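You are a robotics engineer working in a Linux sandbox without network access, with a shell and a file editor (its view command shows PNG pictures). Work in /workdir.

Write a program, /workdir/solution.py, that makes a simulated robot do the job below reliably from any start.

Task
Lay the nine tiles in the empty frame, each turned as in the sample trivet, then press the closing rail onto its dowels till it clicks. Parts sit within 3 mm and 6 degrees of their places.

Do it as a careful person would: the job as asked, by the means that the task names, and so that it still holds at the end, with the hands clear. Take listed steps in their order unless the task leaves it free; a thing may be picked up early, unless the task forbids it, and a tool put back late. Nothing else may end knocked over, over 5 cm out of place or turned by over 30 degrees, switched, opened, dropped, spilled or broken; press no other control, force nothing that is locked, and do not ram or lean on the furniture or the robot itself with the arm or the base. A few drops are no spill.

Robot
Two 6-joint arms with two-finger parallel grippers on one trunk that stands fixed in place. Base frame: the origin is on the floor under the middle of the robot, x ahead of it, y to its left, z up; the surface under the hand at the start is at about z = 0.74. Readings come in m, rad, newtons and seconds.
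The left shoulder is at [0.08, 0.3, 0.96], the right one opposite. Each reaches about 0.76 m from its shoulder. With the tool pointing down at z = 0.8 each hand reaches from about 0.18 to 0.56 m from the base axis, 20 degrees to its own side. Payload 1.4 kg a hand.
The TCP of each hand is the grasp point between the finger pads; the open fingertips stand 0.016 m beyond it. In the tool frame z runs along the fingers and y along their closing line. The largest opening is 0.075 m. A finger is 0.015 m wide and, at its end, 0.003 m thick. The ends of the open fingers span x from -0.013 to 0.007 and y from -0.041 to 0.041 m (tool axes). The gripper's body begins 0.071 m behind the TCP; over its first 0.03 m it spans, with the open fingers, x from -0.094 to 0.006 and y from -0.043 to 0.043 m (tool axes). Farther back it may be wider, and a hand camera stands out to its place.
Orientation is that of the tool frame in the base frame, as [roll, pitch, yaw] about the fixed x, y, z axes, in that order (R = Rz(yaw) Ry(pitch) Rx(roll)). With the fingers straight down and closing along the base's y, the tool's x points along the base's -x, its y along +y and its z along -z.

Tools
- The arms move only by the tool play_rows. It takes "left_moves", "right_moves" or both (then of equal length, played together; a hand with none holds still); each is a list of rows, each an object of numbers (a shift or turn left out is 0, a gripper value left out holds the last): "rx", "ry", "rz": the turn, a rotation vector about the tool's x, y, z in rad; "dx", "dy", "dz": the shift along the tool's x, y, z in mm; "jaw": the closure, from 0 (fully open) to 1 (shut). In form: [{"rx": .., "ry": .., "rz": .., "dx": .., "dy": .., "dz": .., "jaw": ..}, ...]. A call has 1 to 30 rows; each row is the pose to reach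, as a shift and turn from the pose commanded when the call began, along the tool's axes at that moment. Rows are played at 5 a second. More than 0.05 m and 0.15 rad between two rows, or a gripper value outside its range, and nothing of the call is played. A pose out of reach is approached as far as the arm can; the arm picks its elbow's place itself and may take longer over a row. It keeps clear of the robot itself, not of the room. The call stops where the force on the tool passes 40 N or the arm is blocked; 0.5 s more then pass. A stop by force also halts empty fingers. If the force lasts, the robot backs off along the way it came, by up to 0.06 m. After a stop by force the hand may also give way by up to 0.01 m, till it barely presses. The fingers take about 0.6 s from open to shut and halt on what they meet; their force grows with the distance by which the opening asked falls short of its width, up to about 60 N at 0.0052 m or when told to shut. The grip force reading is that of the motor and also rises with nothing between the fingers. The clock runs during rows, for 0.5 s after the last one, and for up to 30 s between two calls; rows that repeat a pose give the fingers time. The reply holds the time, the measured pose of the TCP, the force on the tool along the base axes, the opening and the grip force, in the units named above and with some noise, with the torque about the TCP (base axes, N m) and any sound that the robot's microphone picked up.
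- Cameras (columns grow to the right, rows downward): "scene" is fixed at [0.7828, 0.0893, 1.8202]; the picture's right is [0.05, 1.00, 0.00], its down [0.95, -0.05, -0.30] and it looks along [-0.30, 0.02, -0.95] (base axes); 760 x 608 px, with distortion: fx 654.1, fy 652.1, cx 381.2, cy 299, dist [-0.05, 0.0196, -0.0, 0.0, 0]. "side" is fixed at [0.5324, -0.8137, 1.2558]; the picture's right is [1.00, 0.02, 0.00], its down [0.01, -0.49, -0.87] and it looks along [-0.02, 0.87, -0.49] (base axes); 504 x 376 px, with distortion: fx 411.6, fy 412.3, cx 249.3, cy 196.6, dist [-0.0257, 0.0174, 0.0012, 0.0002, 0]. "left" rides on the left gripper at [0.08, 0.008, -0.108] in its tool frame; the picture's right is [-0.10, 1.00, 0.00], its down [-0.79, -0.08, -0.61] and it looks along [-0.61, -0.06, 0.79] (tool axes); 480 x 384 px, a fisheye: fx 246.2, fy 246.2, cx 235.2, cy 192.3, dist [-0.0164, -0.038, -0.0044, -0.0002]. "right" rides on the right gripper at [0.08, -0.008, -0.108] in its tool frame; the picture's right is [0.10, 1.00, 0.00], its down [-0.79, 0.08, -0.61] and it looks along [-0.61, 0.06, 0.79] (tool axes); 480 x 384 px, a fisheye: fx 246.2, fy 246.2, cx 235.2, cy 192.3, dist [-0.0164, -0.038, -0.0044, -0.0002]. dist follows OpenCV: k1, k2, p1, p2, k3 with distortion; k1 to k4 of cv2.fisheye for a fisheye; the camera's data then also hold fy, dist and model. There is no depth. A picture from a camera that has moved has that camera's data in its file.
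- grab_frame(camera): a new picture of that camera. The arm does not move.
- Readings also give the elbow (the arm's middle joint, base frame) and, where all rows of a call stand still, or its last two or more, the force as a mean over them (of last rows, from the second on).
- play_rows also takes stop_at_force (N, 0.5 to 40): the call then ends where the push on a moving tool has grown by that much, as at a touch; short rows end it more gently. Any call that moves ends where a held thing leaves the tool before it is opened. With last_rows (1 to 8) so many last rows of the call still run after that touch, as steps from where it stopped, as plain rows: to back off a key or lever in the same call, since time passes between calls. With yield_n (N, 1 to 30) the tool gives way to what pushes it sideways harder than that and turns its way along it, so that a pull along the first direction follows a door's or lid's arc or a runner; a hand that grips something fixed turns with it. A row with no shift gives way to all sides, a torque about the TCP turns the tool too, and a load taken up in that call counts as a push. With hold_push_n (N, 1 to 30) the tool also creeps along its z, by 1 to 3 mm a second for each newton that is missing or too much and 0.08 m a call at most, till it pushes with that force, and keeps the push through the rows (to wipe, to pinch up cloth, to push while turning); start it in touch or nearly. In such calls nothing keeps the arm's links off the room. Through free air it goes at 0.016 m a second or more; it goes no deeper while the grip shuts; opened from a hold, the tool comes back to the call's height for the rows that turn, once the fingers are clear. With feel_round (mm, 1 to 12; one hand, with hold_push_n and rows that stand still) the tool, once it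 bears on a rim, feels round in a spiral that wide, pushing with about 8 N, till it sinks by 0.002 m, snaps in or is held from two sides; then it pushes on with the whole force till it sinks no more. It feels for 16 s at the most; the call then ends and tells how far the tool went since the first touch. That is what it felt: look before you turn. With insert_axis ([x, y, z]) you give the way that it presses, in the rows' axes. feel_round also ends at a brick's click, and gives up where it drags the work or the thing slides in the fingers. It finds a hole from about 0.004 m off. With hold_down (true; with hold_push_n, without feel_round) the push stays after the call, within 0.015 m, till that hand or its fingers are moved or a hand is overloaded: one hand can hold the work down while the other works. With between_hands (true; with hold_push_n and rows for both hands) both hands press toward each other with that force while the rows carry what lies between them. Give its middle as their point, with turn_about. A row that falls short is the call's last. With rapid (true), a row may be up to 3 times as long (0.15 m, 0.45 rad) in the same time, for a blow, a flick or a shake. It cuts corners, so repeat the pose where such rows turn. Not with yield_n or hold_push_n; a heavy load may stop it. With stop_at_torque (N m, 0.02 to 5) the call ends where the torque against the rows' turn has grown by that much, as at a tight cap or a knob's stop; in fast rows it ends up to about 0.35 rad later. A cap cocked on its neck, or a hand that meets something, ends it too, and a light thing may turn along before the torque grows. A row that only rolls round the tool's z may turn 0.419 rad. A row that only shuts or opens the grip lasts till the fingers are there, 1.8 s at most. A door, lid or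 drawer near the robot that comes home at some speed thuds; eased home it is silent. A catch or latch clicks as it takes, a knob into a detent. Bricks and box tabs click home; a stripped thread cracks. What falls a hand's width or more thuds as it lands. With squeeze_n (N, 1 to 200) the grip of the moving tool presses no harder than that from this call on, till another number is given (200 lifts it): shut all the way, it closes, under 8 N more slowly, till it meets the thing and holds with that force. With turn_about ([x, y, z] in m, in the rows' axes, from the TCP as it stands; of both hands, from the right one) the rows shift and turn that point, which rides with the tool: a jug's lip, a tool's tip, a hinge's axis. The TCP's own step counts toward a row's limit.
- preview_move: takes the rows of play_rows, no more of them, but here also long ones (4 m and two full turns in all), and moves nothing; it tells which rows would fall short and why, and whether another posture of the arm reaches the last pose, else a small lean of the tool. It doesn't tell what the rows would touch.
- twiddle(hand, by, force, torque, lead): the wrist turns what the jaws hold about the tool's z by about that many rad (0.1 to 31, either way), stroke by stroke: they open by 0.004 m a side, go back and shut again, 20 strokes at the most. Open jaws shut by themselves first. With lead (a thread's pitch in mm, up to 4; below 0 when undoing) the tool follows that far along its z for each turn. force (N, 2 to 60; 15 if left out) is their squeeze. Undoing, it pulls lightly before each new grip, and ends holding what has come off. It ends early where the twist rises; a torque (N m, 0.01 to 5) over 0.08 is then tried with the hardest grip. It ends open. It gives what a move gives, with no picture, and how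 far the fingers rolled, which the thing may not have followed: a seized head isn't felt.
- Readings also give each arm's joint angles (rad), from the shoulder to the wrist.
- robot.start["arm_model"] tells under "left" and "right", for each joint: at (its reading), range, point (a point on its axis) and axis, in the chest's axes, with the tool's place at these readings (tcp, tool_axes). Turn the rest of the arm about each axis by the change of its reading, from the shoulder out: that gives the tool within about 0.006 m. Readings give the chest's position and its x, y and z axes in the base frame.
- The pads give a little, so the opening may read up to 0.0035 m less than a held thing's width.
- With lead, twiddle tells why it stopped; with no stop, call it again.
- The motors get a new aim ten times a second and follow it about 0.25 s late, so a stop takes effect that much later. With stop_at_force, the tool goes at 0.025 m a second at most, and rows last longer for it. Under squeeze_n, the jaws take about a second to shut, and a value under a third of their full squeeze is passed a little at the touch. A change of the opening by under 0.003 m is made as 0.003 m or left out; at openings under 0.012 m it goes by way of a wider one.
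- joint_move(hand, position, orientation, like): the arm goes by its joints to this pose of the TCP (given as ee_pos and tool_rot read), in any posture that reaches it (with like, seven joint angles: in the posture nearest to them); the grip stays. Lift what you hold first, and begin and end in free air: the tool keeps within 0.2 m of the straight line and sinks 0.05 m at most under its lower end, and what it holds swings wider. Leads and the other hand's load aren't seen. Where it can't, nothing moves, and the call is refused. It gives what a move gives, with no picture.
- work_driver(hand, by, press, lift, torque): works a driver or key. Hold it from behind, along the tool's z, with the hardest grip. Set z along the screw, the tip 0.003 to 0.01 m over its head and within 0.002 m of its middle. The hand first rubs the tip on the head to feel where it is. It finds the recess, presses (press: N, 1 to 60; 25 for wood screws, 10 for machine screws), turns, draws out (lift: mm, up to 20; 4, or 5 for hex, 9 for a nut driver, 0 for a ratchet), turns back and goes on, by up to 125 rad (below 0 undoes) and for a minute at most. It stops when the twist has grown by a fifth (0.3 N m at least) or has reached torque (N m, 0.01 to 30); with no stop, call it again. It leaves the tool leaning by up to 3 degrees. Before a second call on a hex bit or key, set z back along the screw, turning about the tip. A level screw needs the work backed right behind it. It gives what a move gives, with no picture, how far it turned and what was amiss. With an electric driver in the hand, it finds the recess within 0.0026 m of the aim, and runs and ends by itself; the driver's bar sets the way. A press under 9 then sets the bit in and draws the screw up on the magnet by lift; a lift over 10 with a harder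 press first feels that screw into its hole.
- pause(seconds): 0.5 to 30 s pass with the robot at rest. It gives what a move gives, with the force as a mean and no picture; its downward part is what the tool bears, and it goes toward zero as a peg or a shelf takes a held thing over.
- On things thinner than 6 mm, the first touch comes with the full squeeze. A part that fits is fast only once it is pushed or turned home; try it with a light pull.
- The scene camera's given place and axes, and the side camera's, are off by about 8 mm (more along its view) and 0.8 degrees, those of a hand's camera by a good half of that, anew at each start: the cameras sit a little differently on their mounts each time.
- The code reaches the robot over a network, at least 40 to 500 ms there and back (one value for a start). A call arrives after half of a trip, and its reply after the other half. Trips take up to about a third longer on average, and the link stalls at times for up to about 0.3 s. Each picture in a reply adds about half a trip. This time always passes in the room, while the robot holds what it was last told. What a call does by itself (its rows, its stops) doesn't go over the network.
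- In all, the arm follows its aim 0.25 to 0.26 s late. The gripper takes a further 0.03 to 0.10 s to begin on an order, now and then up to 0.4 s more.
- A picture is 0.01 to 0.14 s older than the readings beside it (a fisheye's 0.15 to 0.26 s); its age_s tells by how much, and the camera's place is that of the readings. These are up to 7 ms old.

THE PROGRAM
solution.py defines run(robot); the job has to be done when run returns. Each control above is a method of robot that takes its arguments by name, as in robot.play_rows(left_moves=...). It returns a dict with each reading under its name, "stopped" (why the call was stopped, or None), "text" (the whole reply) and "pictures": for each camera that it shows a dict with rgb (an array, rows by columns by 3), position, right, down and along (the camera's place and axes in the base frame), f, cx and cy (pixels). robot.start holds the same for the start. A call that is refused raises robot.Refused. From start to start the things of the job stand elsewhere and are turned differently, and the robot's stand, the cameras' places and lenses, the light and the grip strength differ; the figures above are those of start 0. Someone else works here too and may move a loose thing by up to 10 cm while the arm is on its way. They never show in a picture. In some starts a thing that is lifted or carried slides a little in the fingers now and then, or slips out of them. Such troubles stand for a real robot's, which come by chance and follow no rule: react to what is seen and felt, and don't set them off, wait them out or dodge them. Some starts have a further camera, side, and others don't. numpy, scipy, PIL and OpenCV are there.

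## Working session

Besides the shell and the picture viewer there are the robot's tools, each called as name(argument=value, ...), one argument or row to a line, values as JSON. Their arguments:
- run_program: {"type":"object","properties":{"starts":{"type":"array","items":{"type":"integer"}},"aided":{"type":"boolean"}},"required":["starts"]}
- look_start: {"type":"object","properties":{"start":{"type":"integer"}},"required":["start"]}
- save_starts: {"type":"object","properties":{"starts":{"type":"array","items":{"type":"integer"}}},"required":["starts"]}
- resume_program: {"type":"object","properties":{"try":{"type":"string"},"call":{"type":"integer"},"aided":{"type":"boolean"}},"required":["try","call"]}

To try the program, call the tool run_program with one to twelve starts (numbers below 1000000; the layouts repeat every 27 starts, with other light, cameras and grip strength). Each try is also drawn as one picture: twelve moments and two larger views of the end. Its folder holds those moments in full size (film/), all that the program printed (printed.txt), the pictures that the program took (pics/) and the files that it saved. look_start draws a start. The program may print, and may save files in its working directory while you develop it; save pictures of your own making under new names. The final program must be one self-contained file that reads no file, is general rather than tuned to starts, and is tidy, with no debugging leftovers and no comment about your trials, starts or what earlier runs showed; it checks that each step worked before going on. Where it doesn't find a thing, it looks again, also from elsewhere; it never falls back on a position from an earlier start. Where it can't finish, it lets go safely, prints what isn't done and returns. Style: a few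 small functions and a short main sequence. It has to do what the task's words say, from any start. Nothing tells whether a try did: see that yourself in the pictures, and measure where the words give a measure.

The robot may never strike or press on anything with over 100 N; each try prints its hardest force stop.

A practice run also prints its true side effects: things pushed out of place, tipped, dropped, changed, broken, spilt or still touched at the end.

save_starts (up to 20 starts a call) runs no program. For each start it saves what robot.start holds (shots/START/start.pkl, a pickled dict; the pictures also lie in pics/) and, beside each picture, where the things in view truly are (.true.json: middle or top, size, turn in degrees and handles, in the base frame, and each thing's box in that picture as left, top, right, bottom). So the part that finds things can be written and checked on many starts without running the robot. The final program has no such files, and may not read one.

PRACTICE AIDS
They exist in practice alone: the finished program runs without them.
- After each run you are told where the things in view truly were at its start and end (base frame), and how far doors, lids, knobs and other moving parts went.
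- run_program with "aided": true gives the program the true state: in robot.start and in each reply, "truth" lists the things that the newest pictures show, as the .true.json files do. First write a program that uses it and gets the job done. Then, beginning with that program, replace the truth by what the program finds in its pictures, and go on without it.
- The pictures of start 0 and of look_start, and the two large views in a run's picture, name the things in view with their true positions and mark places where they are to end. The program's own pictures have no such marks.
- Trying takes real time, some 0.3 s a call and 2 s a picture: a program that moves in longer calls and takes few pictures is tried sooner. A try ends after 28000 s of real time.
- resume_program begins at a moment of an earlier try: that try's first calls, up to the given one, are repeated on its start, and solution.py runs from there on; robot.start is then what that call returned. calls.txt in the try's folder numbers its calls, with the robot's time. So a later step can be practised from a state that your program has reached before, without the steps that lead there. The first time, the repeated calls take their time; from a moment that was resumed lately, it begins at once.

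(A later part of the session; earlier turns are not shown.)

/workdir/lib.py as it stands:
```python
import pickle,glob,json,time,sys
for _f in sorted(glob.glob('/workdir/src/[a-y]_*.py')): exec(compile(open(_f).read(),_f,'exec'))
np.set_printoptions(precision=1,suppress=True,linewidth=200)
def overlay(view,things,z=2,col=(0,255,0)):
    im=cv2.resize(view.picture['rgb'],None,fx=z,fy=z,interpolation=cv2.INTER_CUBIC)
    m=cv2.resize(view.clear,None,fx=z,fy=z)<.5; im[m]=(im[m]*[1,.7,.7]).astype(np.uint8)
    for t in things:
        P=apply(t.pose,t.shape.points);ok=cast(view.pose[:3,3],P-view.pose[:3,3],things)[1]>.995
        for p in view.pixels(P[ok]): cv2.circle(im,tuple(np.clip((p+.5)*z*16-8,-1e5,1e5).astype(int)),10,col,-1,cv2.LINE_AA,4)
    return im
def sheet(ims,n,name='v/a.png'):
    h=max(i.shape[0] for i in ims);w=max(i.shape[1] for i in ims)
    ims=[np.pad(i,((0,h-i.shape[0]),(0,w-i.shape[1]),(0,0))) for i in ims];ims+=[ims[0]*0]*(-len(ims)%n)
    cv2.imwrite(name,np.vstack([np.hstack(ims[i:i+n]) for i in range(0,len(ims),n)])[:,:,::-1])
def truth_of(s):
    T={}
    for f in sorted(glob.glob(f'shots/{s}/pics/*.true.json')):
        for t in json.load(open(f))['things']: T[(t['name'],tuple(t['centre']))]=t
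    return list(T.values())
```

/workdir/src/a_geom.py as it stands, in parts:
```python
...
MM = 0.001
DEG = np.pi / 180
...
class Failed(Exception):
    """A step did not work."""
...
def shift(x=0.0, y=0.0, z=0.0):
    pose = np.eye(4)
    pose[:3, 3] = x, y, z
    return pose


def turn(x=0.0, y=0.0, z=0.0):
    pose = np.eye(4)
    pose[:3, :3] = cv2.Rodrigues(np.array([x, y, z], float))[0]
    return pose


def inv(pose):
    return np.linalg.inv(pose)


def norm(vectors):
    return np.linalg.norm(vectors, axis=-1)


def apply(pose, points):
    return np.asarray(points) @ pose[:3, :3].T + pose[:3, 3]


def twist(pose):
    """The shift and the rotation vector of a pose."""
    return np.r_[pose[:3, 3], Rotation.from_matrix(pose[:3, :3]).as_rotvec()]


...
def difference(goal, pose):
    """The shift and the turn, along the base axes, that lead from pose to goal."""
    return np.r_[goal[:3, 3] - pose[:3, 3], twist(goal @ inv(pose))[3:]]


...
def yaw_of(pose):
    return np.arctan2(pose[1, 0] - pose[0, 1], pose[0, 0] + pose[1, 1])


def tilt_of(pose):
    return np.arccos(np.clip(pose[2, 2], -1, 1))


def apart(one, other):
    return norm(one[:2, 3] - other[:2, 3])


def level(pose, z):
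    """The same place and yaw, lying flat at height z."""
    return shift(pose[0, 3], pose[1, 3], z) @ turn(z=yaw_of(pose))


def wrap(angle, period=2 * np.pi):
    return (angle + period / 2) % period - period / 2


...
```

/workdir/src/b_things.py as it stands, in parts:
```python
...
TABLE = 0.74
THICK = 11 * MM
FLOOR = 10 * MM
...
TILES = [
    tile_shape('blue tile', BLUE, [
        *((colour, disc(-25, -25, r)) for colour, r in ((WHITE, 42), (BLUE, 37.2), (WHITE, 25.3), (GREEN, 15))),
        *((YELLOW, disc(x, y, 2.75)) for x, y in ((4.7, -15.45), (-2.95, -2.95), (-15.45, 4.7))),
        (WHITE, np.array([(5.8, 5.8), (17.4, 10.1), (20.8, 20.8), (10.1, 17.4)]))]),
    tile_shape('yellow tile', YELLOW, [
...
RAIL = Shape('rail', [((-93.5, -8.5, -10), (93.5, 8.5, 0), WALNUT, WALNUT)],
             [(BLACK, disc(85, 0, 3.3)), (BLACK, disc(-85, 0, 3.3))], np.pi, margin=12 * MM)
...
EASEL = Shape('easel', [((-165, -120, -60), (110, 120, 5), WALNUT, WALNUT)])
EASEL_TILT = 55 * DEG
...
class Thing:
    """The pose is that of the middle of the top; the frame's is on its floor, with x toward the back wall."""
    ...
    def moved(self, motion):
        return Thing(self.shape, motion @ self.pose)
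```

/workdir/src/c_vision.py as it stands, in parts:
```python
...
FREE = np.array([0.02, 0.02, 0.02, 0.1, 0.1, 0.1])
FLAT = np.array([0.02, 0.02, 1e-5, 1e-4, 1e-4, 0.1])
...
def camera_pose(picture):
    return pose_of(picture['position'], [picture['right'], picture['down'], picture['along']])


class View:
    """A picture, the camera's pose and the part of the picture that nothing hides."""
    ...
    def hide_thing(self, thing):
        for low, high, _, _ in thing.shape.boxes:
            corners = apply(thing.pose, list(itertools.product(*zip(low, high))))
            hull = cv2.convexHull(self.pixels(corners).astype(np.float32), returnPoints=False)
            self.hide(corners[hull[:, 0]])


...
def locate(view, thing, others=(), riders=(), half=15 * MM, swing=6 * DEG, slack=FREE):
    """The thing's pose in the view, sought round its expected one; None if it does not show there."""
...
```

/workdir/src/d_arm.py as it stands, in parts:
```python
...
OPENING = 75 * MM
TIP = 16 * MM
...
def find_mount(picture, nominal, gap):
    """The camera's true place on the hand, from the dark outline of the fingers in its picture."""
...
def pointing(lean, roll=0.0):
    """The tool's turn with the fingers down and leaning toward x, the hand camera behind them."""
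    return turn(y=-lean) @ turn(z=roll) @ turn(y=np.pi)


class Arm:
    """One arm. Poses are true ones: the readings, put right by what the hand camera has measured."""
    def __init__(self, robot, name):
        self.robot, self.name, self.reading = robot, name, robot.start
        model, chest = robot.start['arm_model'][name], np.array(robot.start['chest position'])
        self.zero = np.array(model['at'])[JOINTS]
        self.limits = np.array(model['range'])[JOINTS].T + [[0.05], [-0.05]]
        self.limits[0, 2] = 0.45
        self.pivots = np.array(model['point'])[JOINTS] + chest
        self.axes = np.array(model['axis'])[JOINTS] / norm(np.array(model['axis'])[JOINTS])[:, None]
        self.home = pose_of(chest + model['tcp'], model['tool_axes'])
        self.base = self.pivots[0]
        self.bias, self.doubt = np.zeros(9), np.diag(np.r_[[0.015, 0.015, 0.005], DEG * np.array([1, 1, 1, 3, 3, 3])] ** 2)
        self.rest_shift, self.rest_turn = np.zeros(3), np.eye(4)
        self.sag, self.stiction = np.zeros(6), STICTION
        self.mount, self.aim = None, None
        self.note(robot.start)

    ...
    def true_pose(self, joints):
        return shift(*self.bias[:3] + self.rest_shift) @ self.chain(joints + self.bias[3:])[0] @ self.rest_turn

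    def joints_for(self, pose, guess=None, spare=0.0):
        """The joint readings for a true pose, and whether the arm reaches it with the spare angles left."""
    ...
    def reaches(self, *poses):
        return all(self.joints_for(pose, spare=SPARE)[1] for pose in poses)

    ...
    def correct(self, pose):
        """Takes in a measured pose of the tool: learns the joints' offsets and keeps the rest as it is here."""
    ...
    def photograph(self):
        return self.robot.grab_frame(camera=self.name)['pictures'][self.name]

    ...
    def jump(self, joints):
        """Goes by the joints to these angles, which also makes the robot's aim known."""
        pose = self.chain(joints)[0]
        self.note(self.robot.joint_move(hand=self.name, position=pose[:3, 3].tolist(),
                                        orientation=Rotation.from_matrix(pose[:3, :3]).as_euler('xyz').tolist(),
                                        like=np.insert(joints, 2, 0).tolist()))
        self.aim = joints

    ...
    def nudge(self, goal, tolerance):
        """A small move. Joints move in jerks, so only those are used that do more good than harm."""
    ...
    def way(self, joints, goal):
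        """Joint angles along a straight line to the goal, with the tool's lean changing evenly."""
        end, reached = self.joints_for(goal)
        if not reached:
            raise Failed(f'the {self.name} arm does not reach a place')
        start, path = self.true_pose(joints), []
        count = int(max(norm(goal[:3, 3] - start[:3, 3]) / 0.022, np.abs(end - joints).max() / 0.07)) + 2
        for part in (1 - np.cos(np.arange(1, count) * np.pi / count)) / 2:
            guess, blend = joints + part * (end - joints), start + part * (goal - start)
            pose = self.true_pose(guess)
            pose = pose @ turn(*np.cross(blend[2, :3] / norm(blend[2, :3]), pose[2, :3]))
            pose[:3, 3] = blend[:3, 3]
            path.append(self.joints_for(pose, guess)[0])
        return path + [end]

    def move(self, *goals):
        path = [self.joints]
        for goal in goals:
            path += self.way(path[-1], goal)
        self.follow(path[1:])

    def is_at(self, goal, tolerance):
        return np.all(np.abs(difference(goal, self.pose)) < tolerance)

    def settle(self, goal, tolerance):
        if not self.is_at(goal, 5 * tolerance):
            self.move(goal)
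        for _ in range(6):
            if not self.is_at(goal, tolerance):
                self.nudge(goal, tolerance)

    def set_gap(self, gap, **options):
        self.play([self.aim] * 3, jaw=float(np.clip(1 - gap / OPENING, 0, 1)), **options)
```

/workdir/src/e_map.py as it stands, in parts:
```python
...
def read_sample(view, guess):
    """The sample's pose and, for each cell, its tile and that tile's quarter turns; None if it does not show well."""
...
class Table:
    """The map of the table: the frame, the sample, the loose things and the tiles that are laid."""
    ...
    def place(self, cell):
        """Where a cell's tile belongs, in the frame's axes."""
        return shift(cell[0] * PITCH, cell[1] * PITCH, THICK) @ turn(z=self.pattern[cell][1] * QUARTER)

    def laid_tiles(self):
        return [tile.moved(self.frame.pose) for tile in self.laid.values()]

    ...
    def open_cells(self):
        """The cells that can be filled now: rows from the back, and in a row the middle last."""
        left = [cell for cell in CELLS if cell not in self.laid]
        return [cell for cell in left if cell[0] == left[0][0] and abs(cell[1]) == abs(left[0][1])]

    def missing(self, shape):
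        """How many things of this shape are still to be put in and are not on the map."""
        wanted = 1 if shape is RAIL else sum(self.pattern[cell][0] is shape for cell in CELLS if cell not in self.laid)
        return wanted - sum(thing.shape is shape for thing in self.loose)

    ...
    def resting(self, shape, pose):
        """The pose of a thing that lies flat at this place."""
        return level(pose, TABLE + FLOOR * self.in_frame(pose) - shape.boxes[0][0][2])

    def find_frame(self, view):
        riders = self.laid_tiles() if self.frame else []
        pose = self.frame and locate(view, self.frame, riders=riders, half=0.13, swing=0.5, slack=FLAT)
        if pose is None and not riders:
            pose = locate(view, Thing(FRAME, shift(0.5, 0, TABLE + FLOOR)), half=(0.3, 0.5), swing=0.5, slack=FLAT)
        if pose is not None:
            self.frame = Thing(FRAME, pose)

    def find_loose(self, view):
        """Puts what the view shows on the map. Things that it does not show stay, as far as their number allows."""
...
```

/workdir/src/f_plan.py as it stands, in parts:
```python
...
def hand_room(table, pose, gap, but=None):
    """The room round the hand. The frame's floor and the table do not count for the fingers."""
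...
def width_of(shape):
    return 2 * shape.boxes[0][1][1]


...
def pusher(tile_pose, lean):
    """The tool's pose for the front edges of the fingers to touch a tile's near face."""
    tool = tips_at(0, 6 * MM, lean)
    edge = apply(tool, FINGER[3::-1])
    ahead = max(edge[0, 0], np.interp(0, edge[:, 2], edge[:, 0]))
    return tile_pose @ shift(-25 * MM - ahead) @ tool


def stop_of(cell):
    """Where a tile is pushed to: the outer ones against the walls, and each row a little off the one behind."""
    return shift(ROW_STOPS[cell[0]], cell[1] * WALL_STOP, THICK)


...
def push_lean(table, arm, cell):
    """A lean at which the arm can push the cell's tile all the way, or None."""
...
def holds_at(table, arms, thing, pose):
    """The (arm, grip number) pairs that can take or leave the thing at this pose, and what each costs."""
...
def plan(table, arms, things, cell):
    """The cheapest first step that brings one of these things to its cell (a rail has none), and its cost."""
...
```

View /workdir/v/a.png

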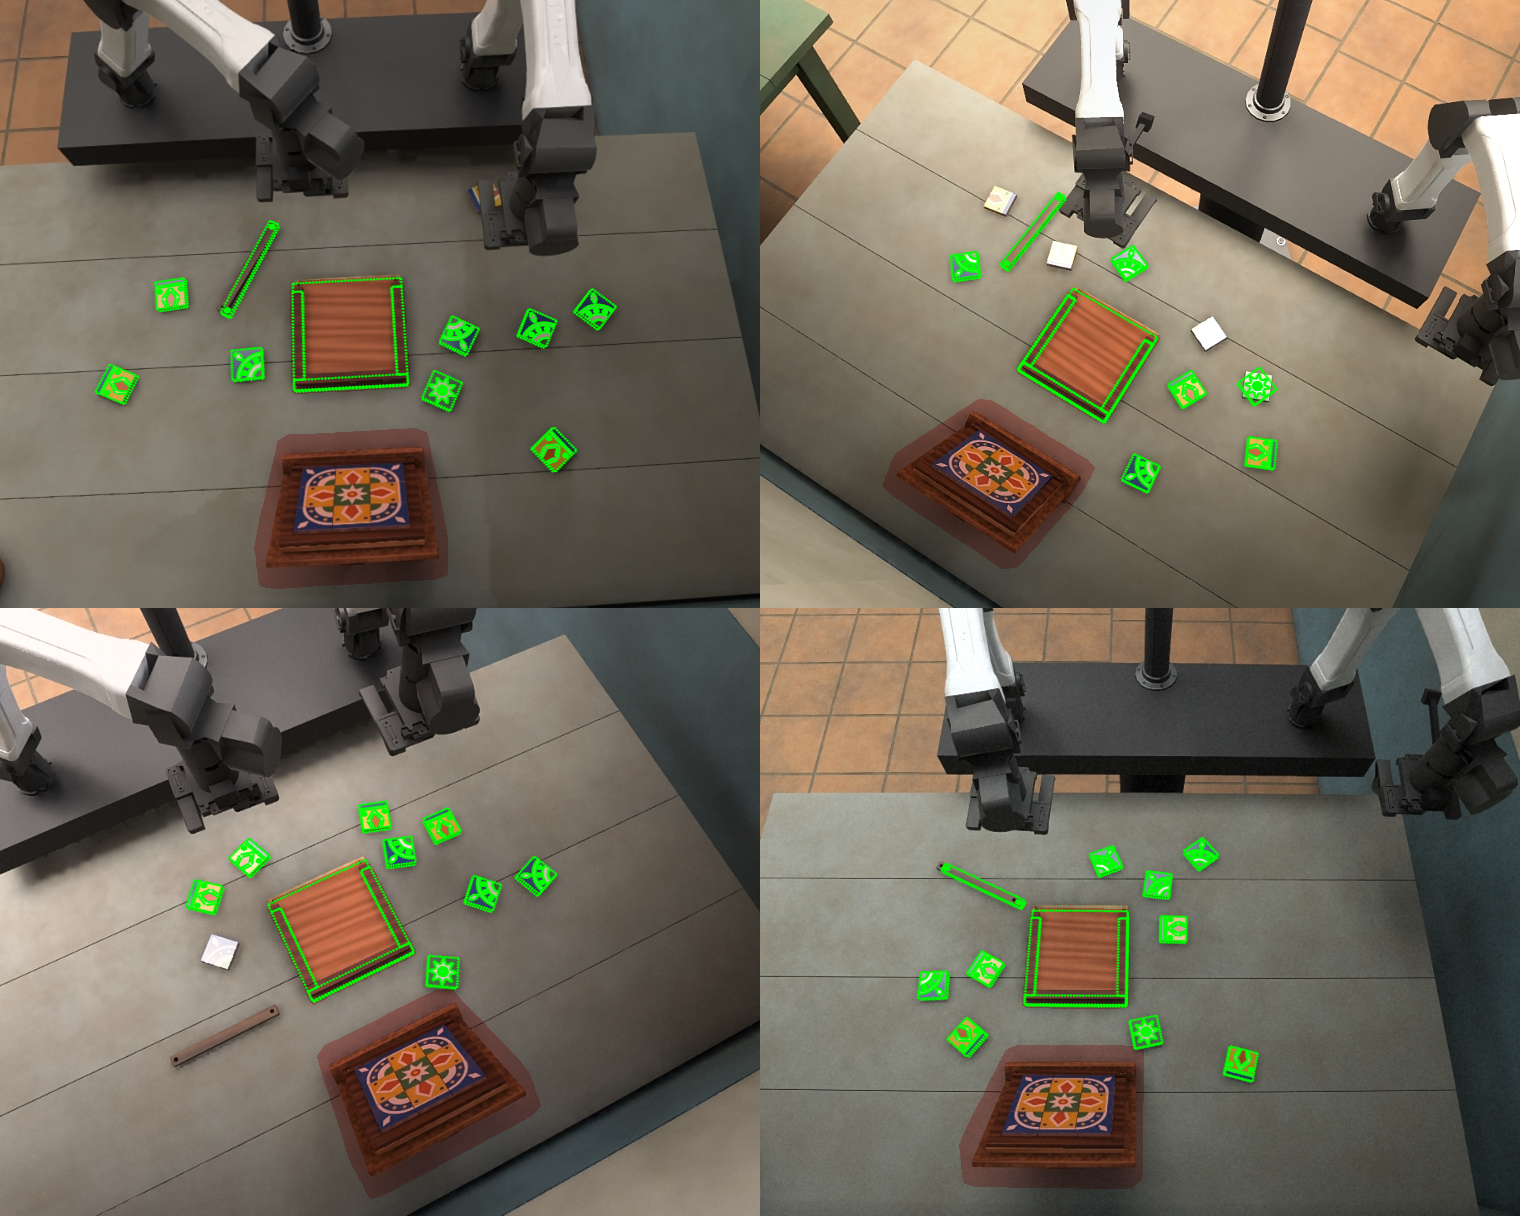

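```bash
cd /workdir; cat > src/g_skills.py <<'E'

# ---------------------------------------------------------------- looking with a hand

ROUGH = np.array([1.5 * MM, 1.5 * MM, 1.6 * MM, 2 * DEG, 2 * DEG, 1.5 * DEG])
FINE = np.array([0.7 * MM, 0.7 * MM, 1.3 * MM, 1.2 * DEG, 1.2 * DEG, 0.6 * DEG])
IN_GRIP = np.array([0.01, 0.01, 0.005, 0.1, 0.1, 0.05])


def anchor(arm, view, known, seen):
    """Puts the arm's and the view's pose right, so that what was seen lies at its known pose."""
    error = known @ inv(seen)
    view.pose = error @ view.pose
    arm.correct(error @ arm.pose)


def see_frame(table, arm, view, besides=()):
    """Finds the frame in a hand's view and takes the hand's pose from it."""
    for half, swing in ((15 * MM, 3 * DEG), (0.12, 25 * DEG)):
        seen = locate(view, table.frame, besides, table.laid_tiles(), half, swing)
        if seen is not None:
            break
    else:
        raise Failed('the frame does not show')
    if apart(seen, table.frame.pose) > 0.05 or abs(wrap(yaw_of(seen) - yaw_of(table.frame.pose))) > 9 * DEG:
        table.frame.pose = level(seen, TABLE + FLOOR)
    anchor(arm, view, table.frame.pose, seen)


def see_loose(table, arm, thing, view):
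    """Finds a loose thing in a hand's view and takes the hand's pose from it, if it lies as the map says."""
    seen = locate(view, thing, table.things(thing), half=25 * MM, swing=8 * DEG)
    if seen is None:
        table.loose.remove(thing)
        table.find_loose(view)
        raise Failed(f'the {thing.shape.name} does not lie where it was')
    miss = difference(thing.pose, seen)
    if abs(miss[2]) < 14 * MM and norm(miss[3:5]) < 6 * DEG and norm(miss[:2]) < 0.02 and abs(miss[5]) < 5 * DEG:
        anchor(arm, view, thing.pose, seen)
    else:
        thing.pose = seen


def see_held(table, arm, step, view):
    """Measures how the thing sits in the fingers, and leaves it out of the view."""
    held = Thing(step.thing.shape, arm.pose @ inv(step.grip))
    seen = locate(view, held, table.things(step.thing), half=12 * MM, swing=0, slack=IN_GRIP)
    if seen is None:
        raise Failed(f'the {held.shape.name} does not show in the fingers')
    step.grip = inv(seen) @ arm.pose
    view.hide_thing(Thing(held.shape, seen))


def look_while_holding(table, arm, step):
    """The held thing's pose in the frame's axes, from a new picture."""
    view = arm.view()
    see_held(table, arm, step, view)
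    see_frame(table, arm, view)
    return inv(table.frame.pose) @ arm.pose @ inv(step.grip)


# ---------------------------------------------------------------- moving things

def above(pose, height):
    return shift(z=height) @ pose


def approach(arm, goal):
    arm.move(above(arm.pose, max(0, 0.86 - arm.pose[2, 3])), above(goal, max(0.03, 0.86 - goal[2, 3])), goal)


def park(arm):
    side = np.sign(arm.base[1])
    pose = shift(0.17, 0.52 * side, 0.93) @ turn(z=1.1 * side) @ pointing(0)
    if not arm.is_at(pose, 15 * ROUGH):
        arm.move(above(arm.pose, max(0, 0.86 - arm.pose[2, 3])), pose)


def pick(table, step):
    arm, thing = step.arm, step.thing
    width = width_of(thing.shape)
    gaps = width + MM * np.array([24, 18, 14, 10])
    gap = next((g for g in gaps if hand_room(table, thing.pose @ step.grip, g, thing) > 6 * MM), gaps[-1])
    arm.set_gap(OPENING)
    approach(arm, above(thing.pose @ step.grip, LIFT))
    see_loose(table, arm, thing, arm.view())
    arm.move(above(thing.pose @ step.grip, 15 * MM))
    see_loose(table, arm, thing, arm.view())
    if gap < OPENING - 3 * MM:
        arm.set_gap(gap)
    arm.settle(above(thing.pose @ step.grip, 13 * MM), ROUGH)
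    arm.settle(thing.pose @ step.grip, ROUGH * [1, 1, 0.7, 1, 1, 1])
    if not arm.is_at(thing.pose @ step.grip, 2 * ROUGH):
        raise Failed(f'the fingers did not get down beside the {thing.shape.name}')
    arm.set_gap(0, squeeze_n=30)
    if not width - 4.5 * MM < arm.gap < width + 2 * MM:
        raise Failed(f'the fingers did not close on the {thing.shape.name}')
    arm.load = step
    arm.move(above(arm.pose, LIFT))
    see_held(table, arm, step, arm.view())


def release(arm):
    width = width_of(arm.load.thing.shape)
    arm.load = None
    arm.set_gap(width + 8 * MM)


def put_down(table, step):
    arm, thing = step.arm, step.thing
    arm.move(above(step.goal @ step.grip, LIFT))
    arm.move(above(step.goal @ step.grip, -3 * MM))
    thing.pose = table.resting(thing.shape, arm.pose @ inv(step.grip))
    release(arm)
    arm.move(above(arm.pose, LIFT))


def hover(table, step, height, tolerance):
    """Brings the held thing exactly over its goal in the frame."""
    arm = step.arm
    for attempt in range(6):
        look_while_holding(table, arm, step)
        goal = above(table.frame.pose @ step.goal, height) @ step.grip
        if arm.is_at(goal, 1.3 * tolerance):
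            return
        arm.settle(goal, tolerance)


def highest_corner(shape, pose, goal):
    """How far the highest corner of a thing's top is above its goal."""
    low, high = shape.boxes[0][:2]
    return apply(inv(goal) @ pose, list(itertools.product((low[0], high[0]), (low[1], high[1]), [0])))[:, 2].max()


def lower_into(table, step, clearance, depth, enough, tolerance):
    """Lowers the held thing from its clearance to a depth over its goal, and tries anew where it lands on a rim."""
    arm = step.arm
    arm.move(above(table.frame.pose @ step.goal @ step.grip, LIFT - FLOOR))
    for attempt in range(8):
        hover(table, step, clearance, tolerance)
        goal = above(table.frame.pose @ step.goal, depth) @ step.grip
        arm.move(goal)
        for _ in range(3):
            if arm.pose[2, 3] > goal[2, 3] + 1.2 * MM:
                arm.nudge(goal, tolerance)
        if highest_corner(step.thing.shape, look_while_holding(table, arm, step), step.goal) < enough:
            return
        arm.move(above(goal, clearance - depth + 2 * MM))
    raise Failed(f'the {step.thing.shape.name} does not go in')


def see_in_frame(table, arm, tile):
    """Measures a tile that lies on the frame's floor; its pose is kept in the frame's axes."""
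    view, expected = arm.view(), tile.moved(table.frame.pose)
    see_frame(table, arm, view, [expected])
    seen = locate(view, expected, [table.frame, *table.laid_tiles()], half=20 * MM, swing=8 * DEG, slack=FLAT)
    if seen is None:
        raise Failed(f'the {tile.shape.name} does not show in the frame')
    tile.pose = inv(table.frame.pose) @ seen


def push_home(table, arm, thing, cell):
    """Pushes a tile with two fingertips from where it lies in the frame into its cell."""
    lean, stop = push_lean(table, arm, cell), stop_of(cell)
    if lean is None:
        raise Failed(f'the {arm.name} arm does not reach the cell')
    tile = thing.moved(inv(table.frame.pose))

    def behind(x, y):
        return table.frame.pose @ pusher(shift(x, y, THICK), lean)

    x, y = tile.pose[:2, 3]
    arm.move(above(arm.pose, 16 * MM), above(behind(x - 9 * MM, y), 14 * MM))
    arm.set_gap(PUSH_GAP)
    see_in_frame(table, arm, tile)
    x, y = tile.pose[:2, 3]
    arm.settle(behind(x - 6 * MM, y), ROUGH)
    slack = 0.0
    for attempt in range(14):
        x, y = tile.pose[:2, 3]
        left, aside = stop[0, 3] - x, stop[1, 3] - y
        if left < 0.8 * MM:
            break
        hand_y = (inv(table.frame.pose) @ arm.pose @ shift(z=TIP))[1, 3]
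        hand_y = np.clip(hand_y + aside + cell[1] * MM, stop[1, 3] - 3 * MM, stop[1, 3] + 3 * MM)
        if left > 10 * MM:
            arm.move(behind(x + slack + min(left - 6 * MM, 45 * MM), hand_y))
        else:
            arm.nudge(behind(stop[0, 3] + slack - 0.2 * left * (cell[0] < 1), hand_y), FINE * [1, 1.5, 1.5, 1.5, 1.5, 1.5])
        tips = (inv(table.frame.pose) @ arm.pose @ inv(pusher(np.eye(4), lean)))[:3, 3]
        tile.pose = shift(max(0, tips[0] - slack - x), aside if left > 10 * MM else 0) @ tile.pose
        see_in_frame(table, arm, tile)
        thing.pose = table.frame.pose @ tile.pose
        if tile.pose[0, 3] > x + 1.5 * MM:
            slack = (inv(table.frame.pose) @ arm.pose @ inv(pusher(np.eye(4), lean)))[0, 3] - tile.pose[0, 3]
    arm.move(shift(-8 * MM, 0, 6 * MM) @ arm.pose, shift(-10 * MM, 0, LIFT) @ arm.pose)
    see_in_frame(table, arm, tile)
    thing.pose = table.frame.pose @ tile.pose
    if tile.pose[0, 3] < stop[0, 3] - 1.5 * MM:
        raise Failed(f'the {tile.shape.name} did not get into its cell')
    table.loose.remove(thing)
    table.laid[cell] = tile


def lay_tile(table, step):
    arm = step.arm
    lower_into(table, step, 14.5 * MM, 1 * MM, 4 * MM, ROUGH if step.cell[1] else FINE)
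    step.thing.pose = table.resting(step.thing.shape, arm.pose @ inv(step.grip))
    release(arm)
    push_home(table, arm, step.thing, step.cell)


def set_rail(table, step):
    arm = step.arm
    lower_into(table, step, 13 * MM, 5.5 * MM, 8 * MM, FINE * [1, 1, 1, 0.7, 0.7, 0.5])
    step.thing.pose = arm.pose @ inv(step.grip)
    release(arm)
    arm.move(above(arm.pose, LIFT))

E
cat > src/h_main.py <<'E'

# ---------------------------------------------------------------- the job

def scene_view(robot):
    picture = robot.grab_frame(camera='scene')['pictures']['scene']
    return View(picture, camera_pose(picture))


def get_ready(robot, name):
    """Parks an arm and measures how its camera sits on the hand."""
    arm = Arm(robot, name)
    arm.jump(arm.joints)
    park(arm)
    arm.set_gap(OPENING)
    picture = arm.photograph()
    arm.mount, contrast = find_mount(picture, inv(arm.read_pose) @ camera_pose(picture), arm.gap)
    return arm


def calibrate(table, arm):
    """Lets the arm learn its errors from views of the frame."""
    toward = np.arctan2(*(table.frame.pose[:2, 3] - arm.base[:2])[::-1])
    for heading, lean, back in ((0.5 * toward, 0.45, 0.12), (toward - np.sign(toward) * 0.9, 0.2, 0.14)):
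        pose = shift(*table.frame.pose[:2, 3], 0.85) @ turn(z=toward) @ shift(-back) @ turn(z=heading - toward) @ pointing(lean)
        while not arm.reaches(pose):
            pose = turn(z=toward) @ shift(-0.02) @ turn(z=-toward) @ pose
        arm.move(pose)
        see_frame(table, arm, arm.view())
    park(arm)


def survey(robot, table, arms):
    for arm in arms:
        park(arm)
    view = scene_view(robot)
    table.find_frame(view)
    table.find_loose(view)


def next_step(table, arms):
    options = []
    for cell in table.open_cells() or [None]:
        shape = table.pattern[cell][0] if cell else RAIL
        things = [thing for thing in table.loose if thing.shape is shape]
        if things:
            options.append(plan(table, arms, things, cell))
    return min(options, key=lambda option: option[0], default=(0, None))[1]


def carry_out(table, step):
    pick(table, step)
    if not step.final:
        put_down(table, step)
    elif step.cell:
        lay_tile(table, step)
    else:
        set_rail(table, step)


def run(robot):
    arms, table = [get_ready(robot, name) for name in ('right', 'left')], Table()
    view = scene_view(robot)
    table.find_frame(view)
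    pose, table.pattern = read_sample(view, shift(0.25, 0, 0.12) @ table.frame.pose @ turn(y=-EASEL_TILT))
    table.easel = Thing(EASEL, pose)
    for arm in arms:
        calibrate(table, arm)
    for _ in range(40):
        survey(robot, table, arms)
        step = next_step(table, arms)
        if step is None:
            print('no step')
            return
        carry_out(table, step)
        if step.final and not step.cell:
            return
E
sed -i 's/self.mount, self.aim = None, None/self.mount, self.aim, self.load = None, None, None/' src/d_arm.py
python - <<'E'
s=open('/workdir/src/d_arm.py').read()
s=s.replace('''        end, reached = self.joints_for(goal)
        if not reached:
            raise Failed(f'the {self.name} arm does not reach a place')
        start, path = self.true_pose(joints), []
''','''        end, path = self.joints_for(goal)[0], []
        start, goal = self.true_pose(joints), self.true_pose(end)
''').replace('''    def move(self, *goals):
        path = [self.joints]
''','''    def move(self, *goals):
        if norm(difference(goals[-1], self.true_pose(self.joints_for(goals[-1])[0]))[:3]) > 2 * MM:
            raise Failed(f'the {self.name} arm does not reach a place')
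        path = [self.joints]
''')
open('/workdir/src/d_arm.py','w').write(s)
E
cat > src/z_dev.py <<'E'


# ================= development harness
import pickle,time,traceback,os
LOG=[];PICS=[];NOW=[0,0];TRUTH=[None];LIMIT=[1000]
np.set_printoptions(precision=1,suppress=True,linewidth=220)
def say(*a): print('%5.0f'%NOW[0],*a)
def six(T): return '[%.1f %.1f %.1f | %.1f %.1f %.1f]'%tuple(twist(T)/[MM,MM,MM,DEG,DEG,DEG])
def flat(T): return '(%.1f %.1f %.1f y%.1f t%.1f)'%(*T[:3,3]/MM,yaw_of(T)/DEG,tilt_of(T)/DEG)
class Spy:
    def __init__(s,r): s.r=r;s.start=r.start;s.Refused=r.Refused
    def __getattr__(s,n):
        def call(**k):
            r=getattr(s.r,n)(**k);NOW[1]+=1
            if 't' in r: NOW[0]=r['t']
            if 'truth' in r and n=='grab_frame': TRUTH[0]=r['truth'];LOG.append(('truth',NOW[1],r['truth']))
            for c in r.get('pictures',{}).values():
                c['n']=len(PICS);PICS.append({**c,'rgb':cv2.imencode('.png',c['rgb'])[1],'t':NOW[0],'call':NOW[1]})
            if n!='grab_frame':
                extra=[l for l in r['text'].split('\n') if not l.startswith(('t:','left_','right_','chest'))]
                if extra: say('   TEXT',NOW[1],extra)
                LOG.append(('call',NOW[1],n,{a:b for a,b in r.items() if a not in('text','pictures','truth')}))
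            return r
        return call
def pack(ts): return [(t.shape.name,t.pose.copy()) for t in ts]
def wrapf(name,before=None,after=None):
    f=globals()[name]
    def g(*a,**k):
        if before: before(*a,**k)
        r=f(*a,**k)
        if after: after(r,*a,**k)
        return r
    globals()[name]=g
AG=[0]
wrapf('fit',after=lambda r,*a,**k:AG.__setitem__(0,r[1]))
def _loc(r,view,thing,others=(),riders=(),half=15*MM,swing=6*DEG,slack=FREE,**k):
    LOG.append(('locate',view.picture['n'],view.pose.copy(),np.packbits(view.clear>0),pack([thing]),pack(others),pack(riders),half,swing,slack,r,AG[0],k))
    say('    p%d'%view.picture['n'],thing.shape.name,'ag %.2f'%AG[0],'NOT FOUND' if r is None else six(inv(thing.pose)@r))
wrapf('locate',after=_loc)
def _anchor(arm,view,known,seen): LOG.append(('anchor',arm.name,arm.joints.copy(),known@inv(seen)@arm.pose,NOW[0]))
wrapf('anchor',before=_anchor)
def _step(s,table,arms):
    say('MAP frame',flat(table.frame.pose),'missing',[table.missing(x) for x in TILES+[RAIL]],'call',NOW[1])
    LOG.append(('map',NOW[1],pickle.dumps((pack(table.things()),table.easel.pose,{c:(t.shape.name,t.pose) for c,t in table.laid.items()}))))
    if isinstance(s,Step): say('STEP',s.arm.name,s.thing.shape.name,flat(s.thing.pose),'lean %.0f'%(180-tilt_of(s.grip)/DEG),'->',s.cell if s.final else 'spot',flat(s.goal))
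wrapf('next_step',after=_step)
wrapf('see_held',after=lambda r,table,arm,step,view:say('   grip',flat(step.grip@shift(z=TIP)),'gap %.1f'%(arm.gap/MM),'F',arm.reading[arm.name+'_grip_force']))
wrapf('look_while_holding',after=lambda r,table,arm,step:say('   held vs goal',(difference(r,step.goal)/[MM,MM,MM,DEG,DEG,DEG])))
wrapf('see_in_frame',after=lambda r,table,arm,tile:say('   tile',flat(tile.pose),'tips',(inv(table.frame.pose)@arm.pose@shift(z=TIP))[:3,3]/MM))
wrapf('find_mount',after=lambda r,p,n,g:say('mount',(r[0]-n)[:3,3]/MM,'%.2f'%r[1]))
wrapf('calibrate',after=lambda r,t,arm:say('bias',arm.bias[:3]/MM,arm.bias[3:]/DEG))
_run=run
def run(robot):
    try: _run(Spy(robot))
    finally: pickle.dump((robot.start,LOG,PICS),open('log.pkl','wb'))
E
cat > t9.py <<'E'
exec(open('lib.py').read())
# plans on the true layouts
for s in map(int,sys.argv[1:]) if sys.argv[1:] else range(27):
    st=pickle.load(open(f'shots/{s}/start.pkl','rb'));T=truth_of(s)
    class R: start=st
    arms=[Arm(R,h) for h in('right','left')];tb=Table()
    c=st['pictures']['scene'];v=View(c,camera_pose(c));tb.find_frame(v)
    p,tb.pattern=read_sample(v,shift(.25,0,.12)@tb.frame.pose@turn(y=-EASEL_TILT))
    off=[]
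    for t in T:
        for sh in TILES+[RAIL]:
            if sh.name in t['name']: tb.loose.append(Thing(sh,shift(*t['centre'][:2],.751)@turn(z=t['yaw']*DEG)))
    f=tb.frame.pose;fx=.48 if abs(f[0,3]-p[0,3])>.26 else .53;fy=round(f[1,3]/.05)*.05
    for t in T:
        if 'frame' in t['name']: fx,fy=t['centre'][:2]
    tb.frame.pose=shift(fx,fy,.75);tb.easel=Thing(EASEL,shift(.757,fy,.872)@turn(y=-EASEL_TILT))
    out=[];t0=time.time()
    for i in range(30):
        step=next_step(tb,arms)
        if not isinstance(step,Step):
            out.append('STUCK '+str([(x.shape.name[0],(x.pose[:2,3]*1e3).round(),round(min(norm(x.pose[:2,3]-a.base[:2]) for a in arms),2)) for x in tb.loose if not holds_at(tb,arms,x,x.pose)])+str(tb.open_cells()));break
        out.append(step.arm.name[0]+('*' if step.final else '')+'%.0f'%((180-tilt_of(step.grip)/DEG)/10))
        if step.final:
            tb.loose.remove(step.thing)
            if not step.cell: break
            tb.laid[step.cell]=Thing(step.thing.shape,tb.place(step.cell))
        else: step.thing.pose=step.goal
    print(s,fx,round(fy,2),len(out),' '.join(out),'%.0fs'%(time.time()-t0),flush=True)
E
time python t9.py 0 1 2 3 4 5
```

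```text
0 0.48 0.05 10 l*2 r*1 l*1 r*2 r3 r*2 l*2 l*2 l*2 STUCK [('y', array([701., 374.]), np.float64(0.65))][(-1, 0)] 6s
1 0.48 -0.15 14 r*2 l2 l*2 r*2 r*3 l2 l*2 r*2 l*3 l2 r*2 r4 l*3 r*2 12s
2 0.48 -0.05 12 l*2 l*2 r*2 r*2 l2 r*2 l*4 l*2 r*2 r3 r*2 r*0 7s
3 0.48 -0.05 10 l*2 r*3 r*2 r*2 r*2 l*2 l*2 l*2 r*2 r*0 3s
4 0.48 -0.05 12 r*2 l*2 r*3 r*2 l2 l*2 l*2 l*2 l*2 r3 l*2 r*0 6s
5 0.53 -0.1 14 l*2 r2 r*2 l2 r*2 r*4 l3 l*2 r*2 l2 r*2 l2 r*2 STUCK [('y', array([ 681., -244.]), np.float64(0.62))][(-1, 0)] 15s
real	0m53.616s
user	0m53.493s
sys	0m0.208s
```

```bash
cd /workdir; ls; wc -l src/*; cat build.sh; cat src/a_geom.py src/b_things.py
```

```text
O.pkl
an1.py
build.sh
dev_shapes.py
e1.py
exp_base.py
g.pkl
geo.pkl
kin.py
lay.py
lib.py
mont.py
pics
runs
shots
solution.py
src
start0
t1.py
t2.py
t3.py
t4.py
t5.py
t6.py
t7.py
t8.py
t9.py
v
vis0.py
   94 src/a_geom.py
   95 src/b_things.py
  211 src/c_vision.py
  223 src/d_arm.py
   95 src/e_map.py
  165 src/f_plan.py
  218 src/g_skills.py
   76 src/h_main.py
   55 src/z_dev.py
 1232 total
#!/bin/bash
# build.sh out.py [extra files]: joins the parts
out=$1; shift; cat /workdir/src/[a-y]_*.py "$@" > $out
"""Lays nine tiles in a trivet frame as in the sample, then presses the closing rail onto its dowels.

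The fixed camera maps the table. All close work is steered by the hand cameras, which measure the
things against the fingers. Tiles go in row by row from the back wall: each is set down a little
short of its cell, where there is room for the fingers, and is then pushed home with the fingertips.
"""
import itertools
from dataclasses import dataclass, replace

import cv2
import numpy as np
from scipy import fft, ndimage
from scipy.spatial.transform import Rotation

MM = 0.001
DEG = np.pi / 180
QUARTER = np.pi / 2


class Failed(Exception):
    """A step did not work."""


# ---------------------------------------------------------------- poses (4 x 4 matrices)

def shift(x=0.0, y=0.0, z=0.0):
    pose = np.eye(4)
    pose[:3, 3] = x, y, z
    return pose


def turn(x=0.0, y=0.0, z=0.0):
    pose = np.eye(4)
    pose[:3, :3] = cv2.Rodrigues(np.array([x, y, z], float))[0]
    return pose


def inv(pose):
    return np.linalg.inv(pose)


def norm(vectors):
    return np.linalg.norm(vectors, axis=-1)


def apply(pose, points):
    return np.asarray(points) @ pose[:3, :3].T + pose[:3, 3]


def twist(pose):
    """The shift and the rotation vector of a pose."""
    return np.r_[pose[:3, 3], Rotation.from_matrix(pose[:3, :3]).as_rotvec()]


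def untwist(six):
    return shift(*six[:3]) @ turn(*six[3:])


def difference(goal, pose):
    """The shift and the turn, along the base axes, that lead from pose to goal."""
    return np.r_[goal[:3, 3] - pose[:3, 3], twist(goal @ inv(pose))[3:]]


def pose_of(position, axes):
    pose = shift(*position)
    pose[:3, :3] = Rotation.from_matrix(np.transpose(axes)).as_matrix()
    return pose


def yaw_of(pose):
    return np.arctan2(pose[1, 0] - pose[0, 1], pose[0, 0] + pose[1, 1])


def tilt_of(pose):
    return np.arccos(np.clip(pose[2, 2], -1, 1))


def apart(one, other):
    return norm(one[:2, 3] - other[:2, 3])


def level(pose, z):
    """The same place and yaw, lying flat at height z."""
    return shift(pose[0, 3], pose[1, 3], z) @ turn(z=yaw_of(pose))


def wrap(angle, period=2 * np.pi):
    return (angle + period / 2) % period - period / 2


def between(corners, count):
    parts = (np.arange(count)[:, None] + 0.5) / count
    return (corners[:-1, None] + parts * np.diff(corners, axis=0)[:, None]).reshape(-1, corners.shape[1])


# ---------------------------------------------------------------- the things and their looks

TABLE = 0.74
THICK = 11 * MM
FLOOR = 10 * MM
PITCH = 51 * MM
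DOWEL = 85 * MM
CELLS = [(row, column) for row in (1, 0, -1) for column in (1, -1, 0)]

GREY, PINE, WALNUT, CLAY, BLACK = (135, 135, 125), (190, 150, 90), (85, 55, 40), (125, 85, 60), (20, 15, 10)
BLUE, WHITE, YELLOW, RED, GREEN = (35, 65, 135), (215, 215, 195), (215, 170, 30), (175, 70, 35), (55, 120, 65)


def ring(x, y, radii):
    angles = np.arange(len(radii)) * 2 * np.pi / len(radii)
    return np.c_[x + radii * np.cos(angles), y + radii * np.sin(angles)]


def disc(x, y, radius):
    return ring(x, y, np.full(int(20 + 1.5 * radius), radius))


def mirrored(*half):
    return np.array([*half, *((-x, y) for x, y in half[::-1] if x)], float)


class Shape:
    """Boxes (low corner, high corner, top colour, side colour) and marks on the first one's top, in mm."""

    def __init__(self, name, boxes, marks=(), period=2 * np.pi, margin=0.0):
        self.name, self.period, self.margin = name, period, margin
        self.agreement = 0.3 if margin else 0.45
        self.boxes = [(np.array(low) * MM, np.array(high) * MM, top, 0.7 * np.array(side))
                      for low, high, top, side in boxes]
        self.radius = max(norm(corner[:2]) for box in self.boxes for corner in box[:2])
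        low, high = np.array(boxes[0][0][:2]), np.array(boxes[0][1][:2])
        self.paint = np.full((*(np.round(10 * (high - low)).astype(int)[::-1] + 1), 3), boxes[0][2], np.uint8)
        samples = [sample for box in boxes for sample in self.box_edges(*box[:2])]
        for colour, outline in marks:
            cv2.fillPoly(self.paint, [np.round(160 * (outline - low)).astype(np.int32)], colour, shift=4)
            samples += [(np.r_[point, 0], np.r_[along, 0]) for point, along in self.mark_edges(outline)
                        if np.all((point > low + 1.5) & (point < high - 1.5))]
        self.points, self.along = np.transpose(samples, (1, 0, 2)) * MM

    @staticmethod
    def box_edges(low, high):
        for axis, side, z in itertools.product((0, 1), (low, high), (low[2], high[2])):
            for value in np.linspace(low[axis] + 2, high[axis] - 2, int((high[axis] - low[axis]) / 6) + 3):
                point = np.array([side[0], side[1], z], float)
                point[axis] = value
                yield point, np.eye(3)[axis]

    @staticmethod
    def mark_edges(outline):
        for corner, side in zip(outline, np.roll(outline, -1, 0) - outline):
            for part in np.linspace(0, 1, int(norm(side) / 4) + 3)[1:-1]:
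                yield corner + part * side, side / norm(side)


def tile_shape(name, colour, marks, period=2 * np.pi):
    return Shape(name, [((-25, -25, -11), (25, 25, 0), colour, CLAY)], marks, period)


TILES = [
    tile_shape('blue tile', BLUE, [
        *((colour, disc(-25, -25, r)) for colour, r in ((WHITE, 42), (BLUE, 37.2), (WHITE, 25.3), (GREEN, 15))),
        *((YELLOW, disc(x, y, 2.75)) for x, y in ((4.7, -15.45), (-2.95, -2.95), (-15.45, 4.7))),
        (WHITE, np.array([(5.8, 5.8), (17.4, 10.1), (20.8, 20.8), (10.1, 17.4)]))]),
    tile_shape('yellow tile', YELLOW, [
        (WHITE, mirrored((25, 13.8), (25, 25))), (BLUE, mirrored((25, 17), (25, 25))),
        (WHITE, mirrored((8.1, -25), (15.2, -7.8), (0, 12))), (RED, mirrored((4, -25), (9.55, -8.3), (0, 5.7))),
        (BLUE, disc(18.6, 6.2, 2.65)), (BLUE, disc(-18.6, 6.2, 2.65))]),
    tile_shape('green tile', GREEN, [
        (WHITE, ring(0, 0, np.tile([24.2, 12], 8))), (RED, disc(0, 0, 7.5)), (YELLOW, disc(0, 0, 2.9))], QUARTER),
]
RAIL = Shape('rail', [((-93.5, -8.5, -10), (93.5, 8.5, 0), WALNUT, WALNUT)],
             [(BLACK, disc(85, 0, 3.3)), (BLACK, disc(-85, 0, 3.3))], np.pi, margin=12 * MM)
WALL_BOXES = [((76.7, -93.5, 0), (93.5, 93.5, 6), WALNUT, WALNUT), ((-76, 76.7, 0), (76.7, 93.5, 6), WALNUT, WALNUT),
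              ((-76, -93.5, 0), (76.7, -76.7, 6), WALNUT, WALNUT)]
FRAME = Shape('frame', [((-93.5, -93.5, -9), (93.5, 93.5, 0), PINE, PINE), *WALL_BOXES], margin=10 * MM)
WALLS = Shape('walls', WALL_BOXES + [((-88, y - 3, 0), (-82, y + 3, 10), PINE, PINE) for y in (85, -85)])
EASEL = Shape('easel', [((-165, -120, -60), (110, 120, 5), WALNUT, WALNUT)])
EASEL_TILT = 55 * DEG


@dataclass(eq=False)
class Thing:
    """The pose is that of the middle of the top; the frame's is on its floor, with x toward the back wall."""
    shape: Shape
    pose: np.ndarray

    def moved(self, motion):
        return Thing(self.shape, motion @ self.pose)
```

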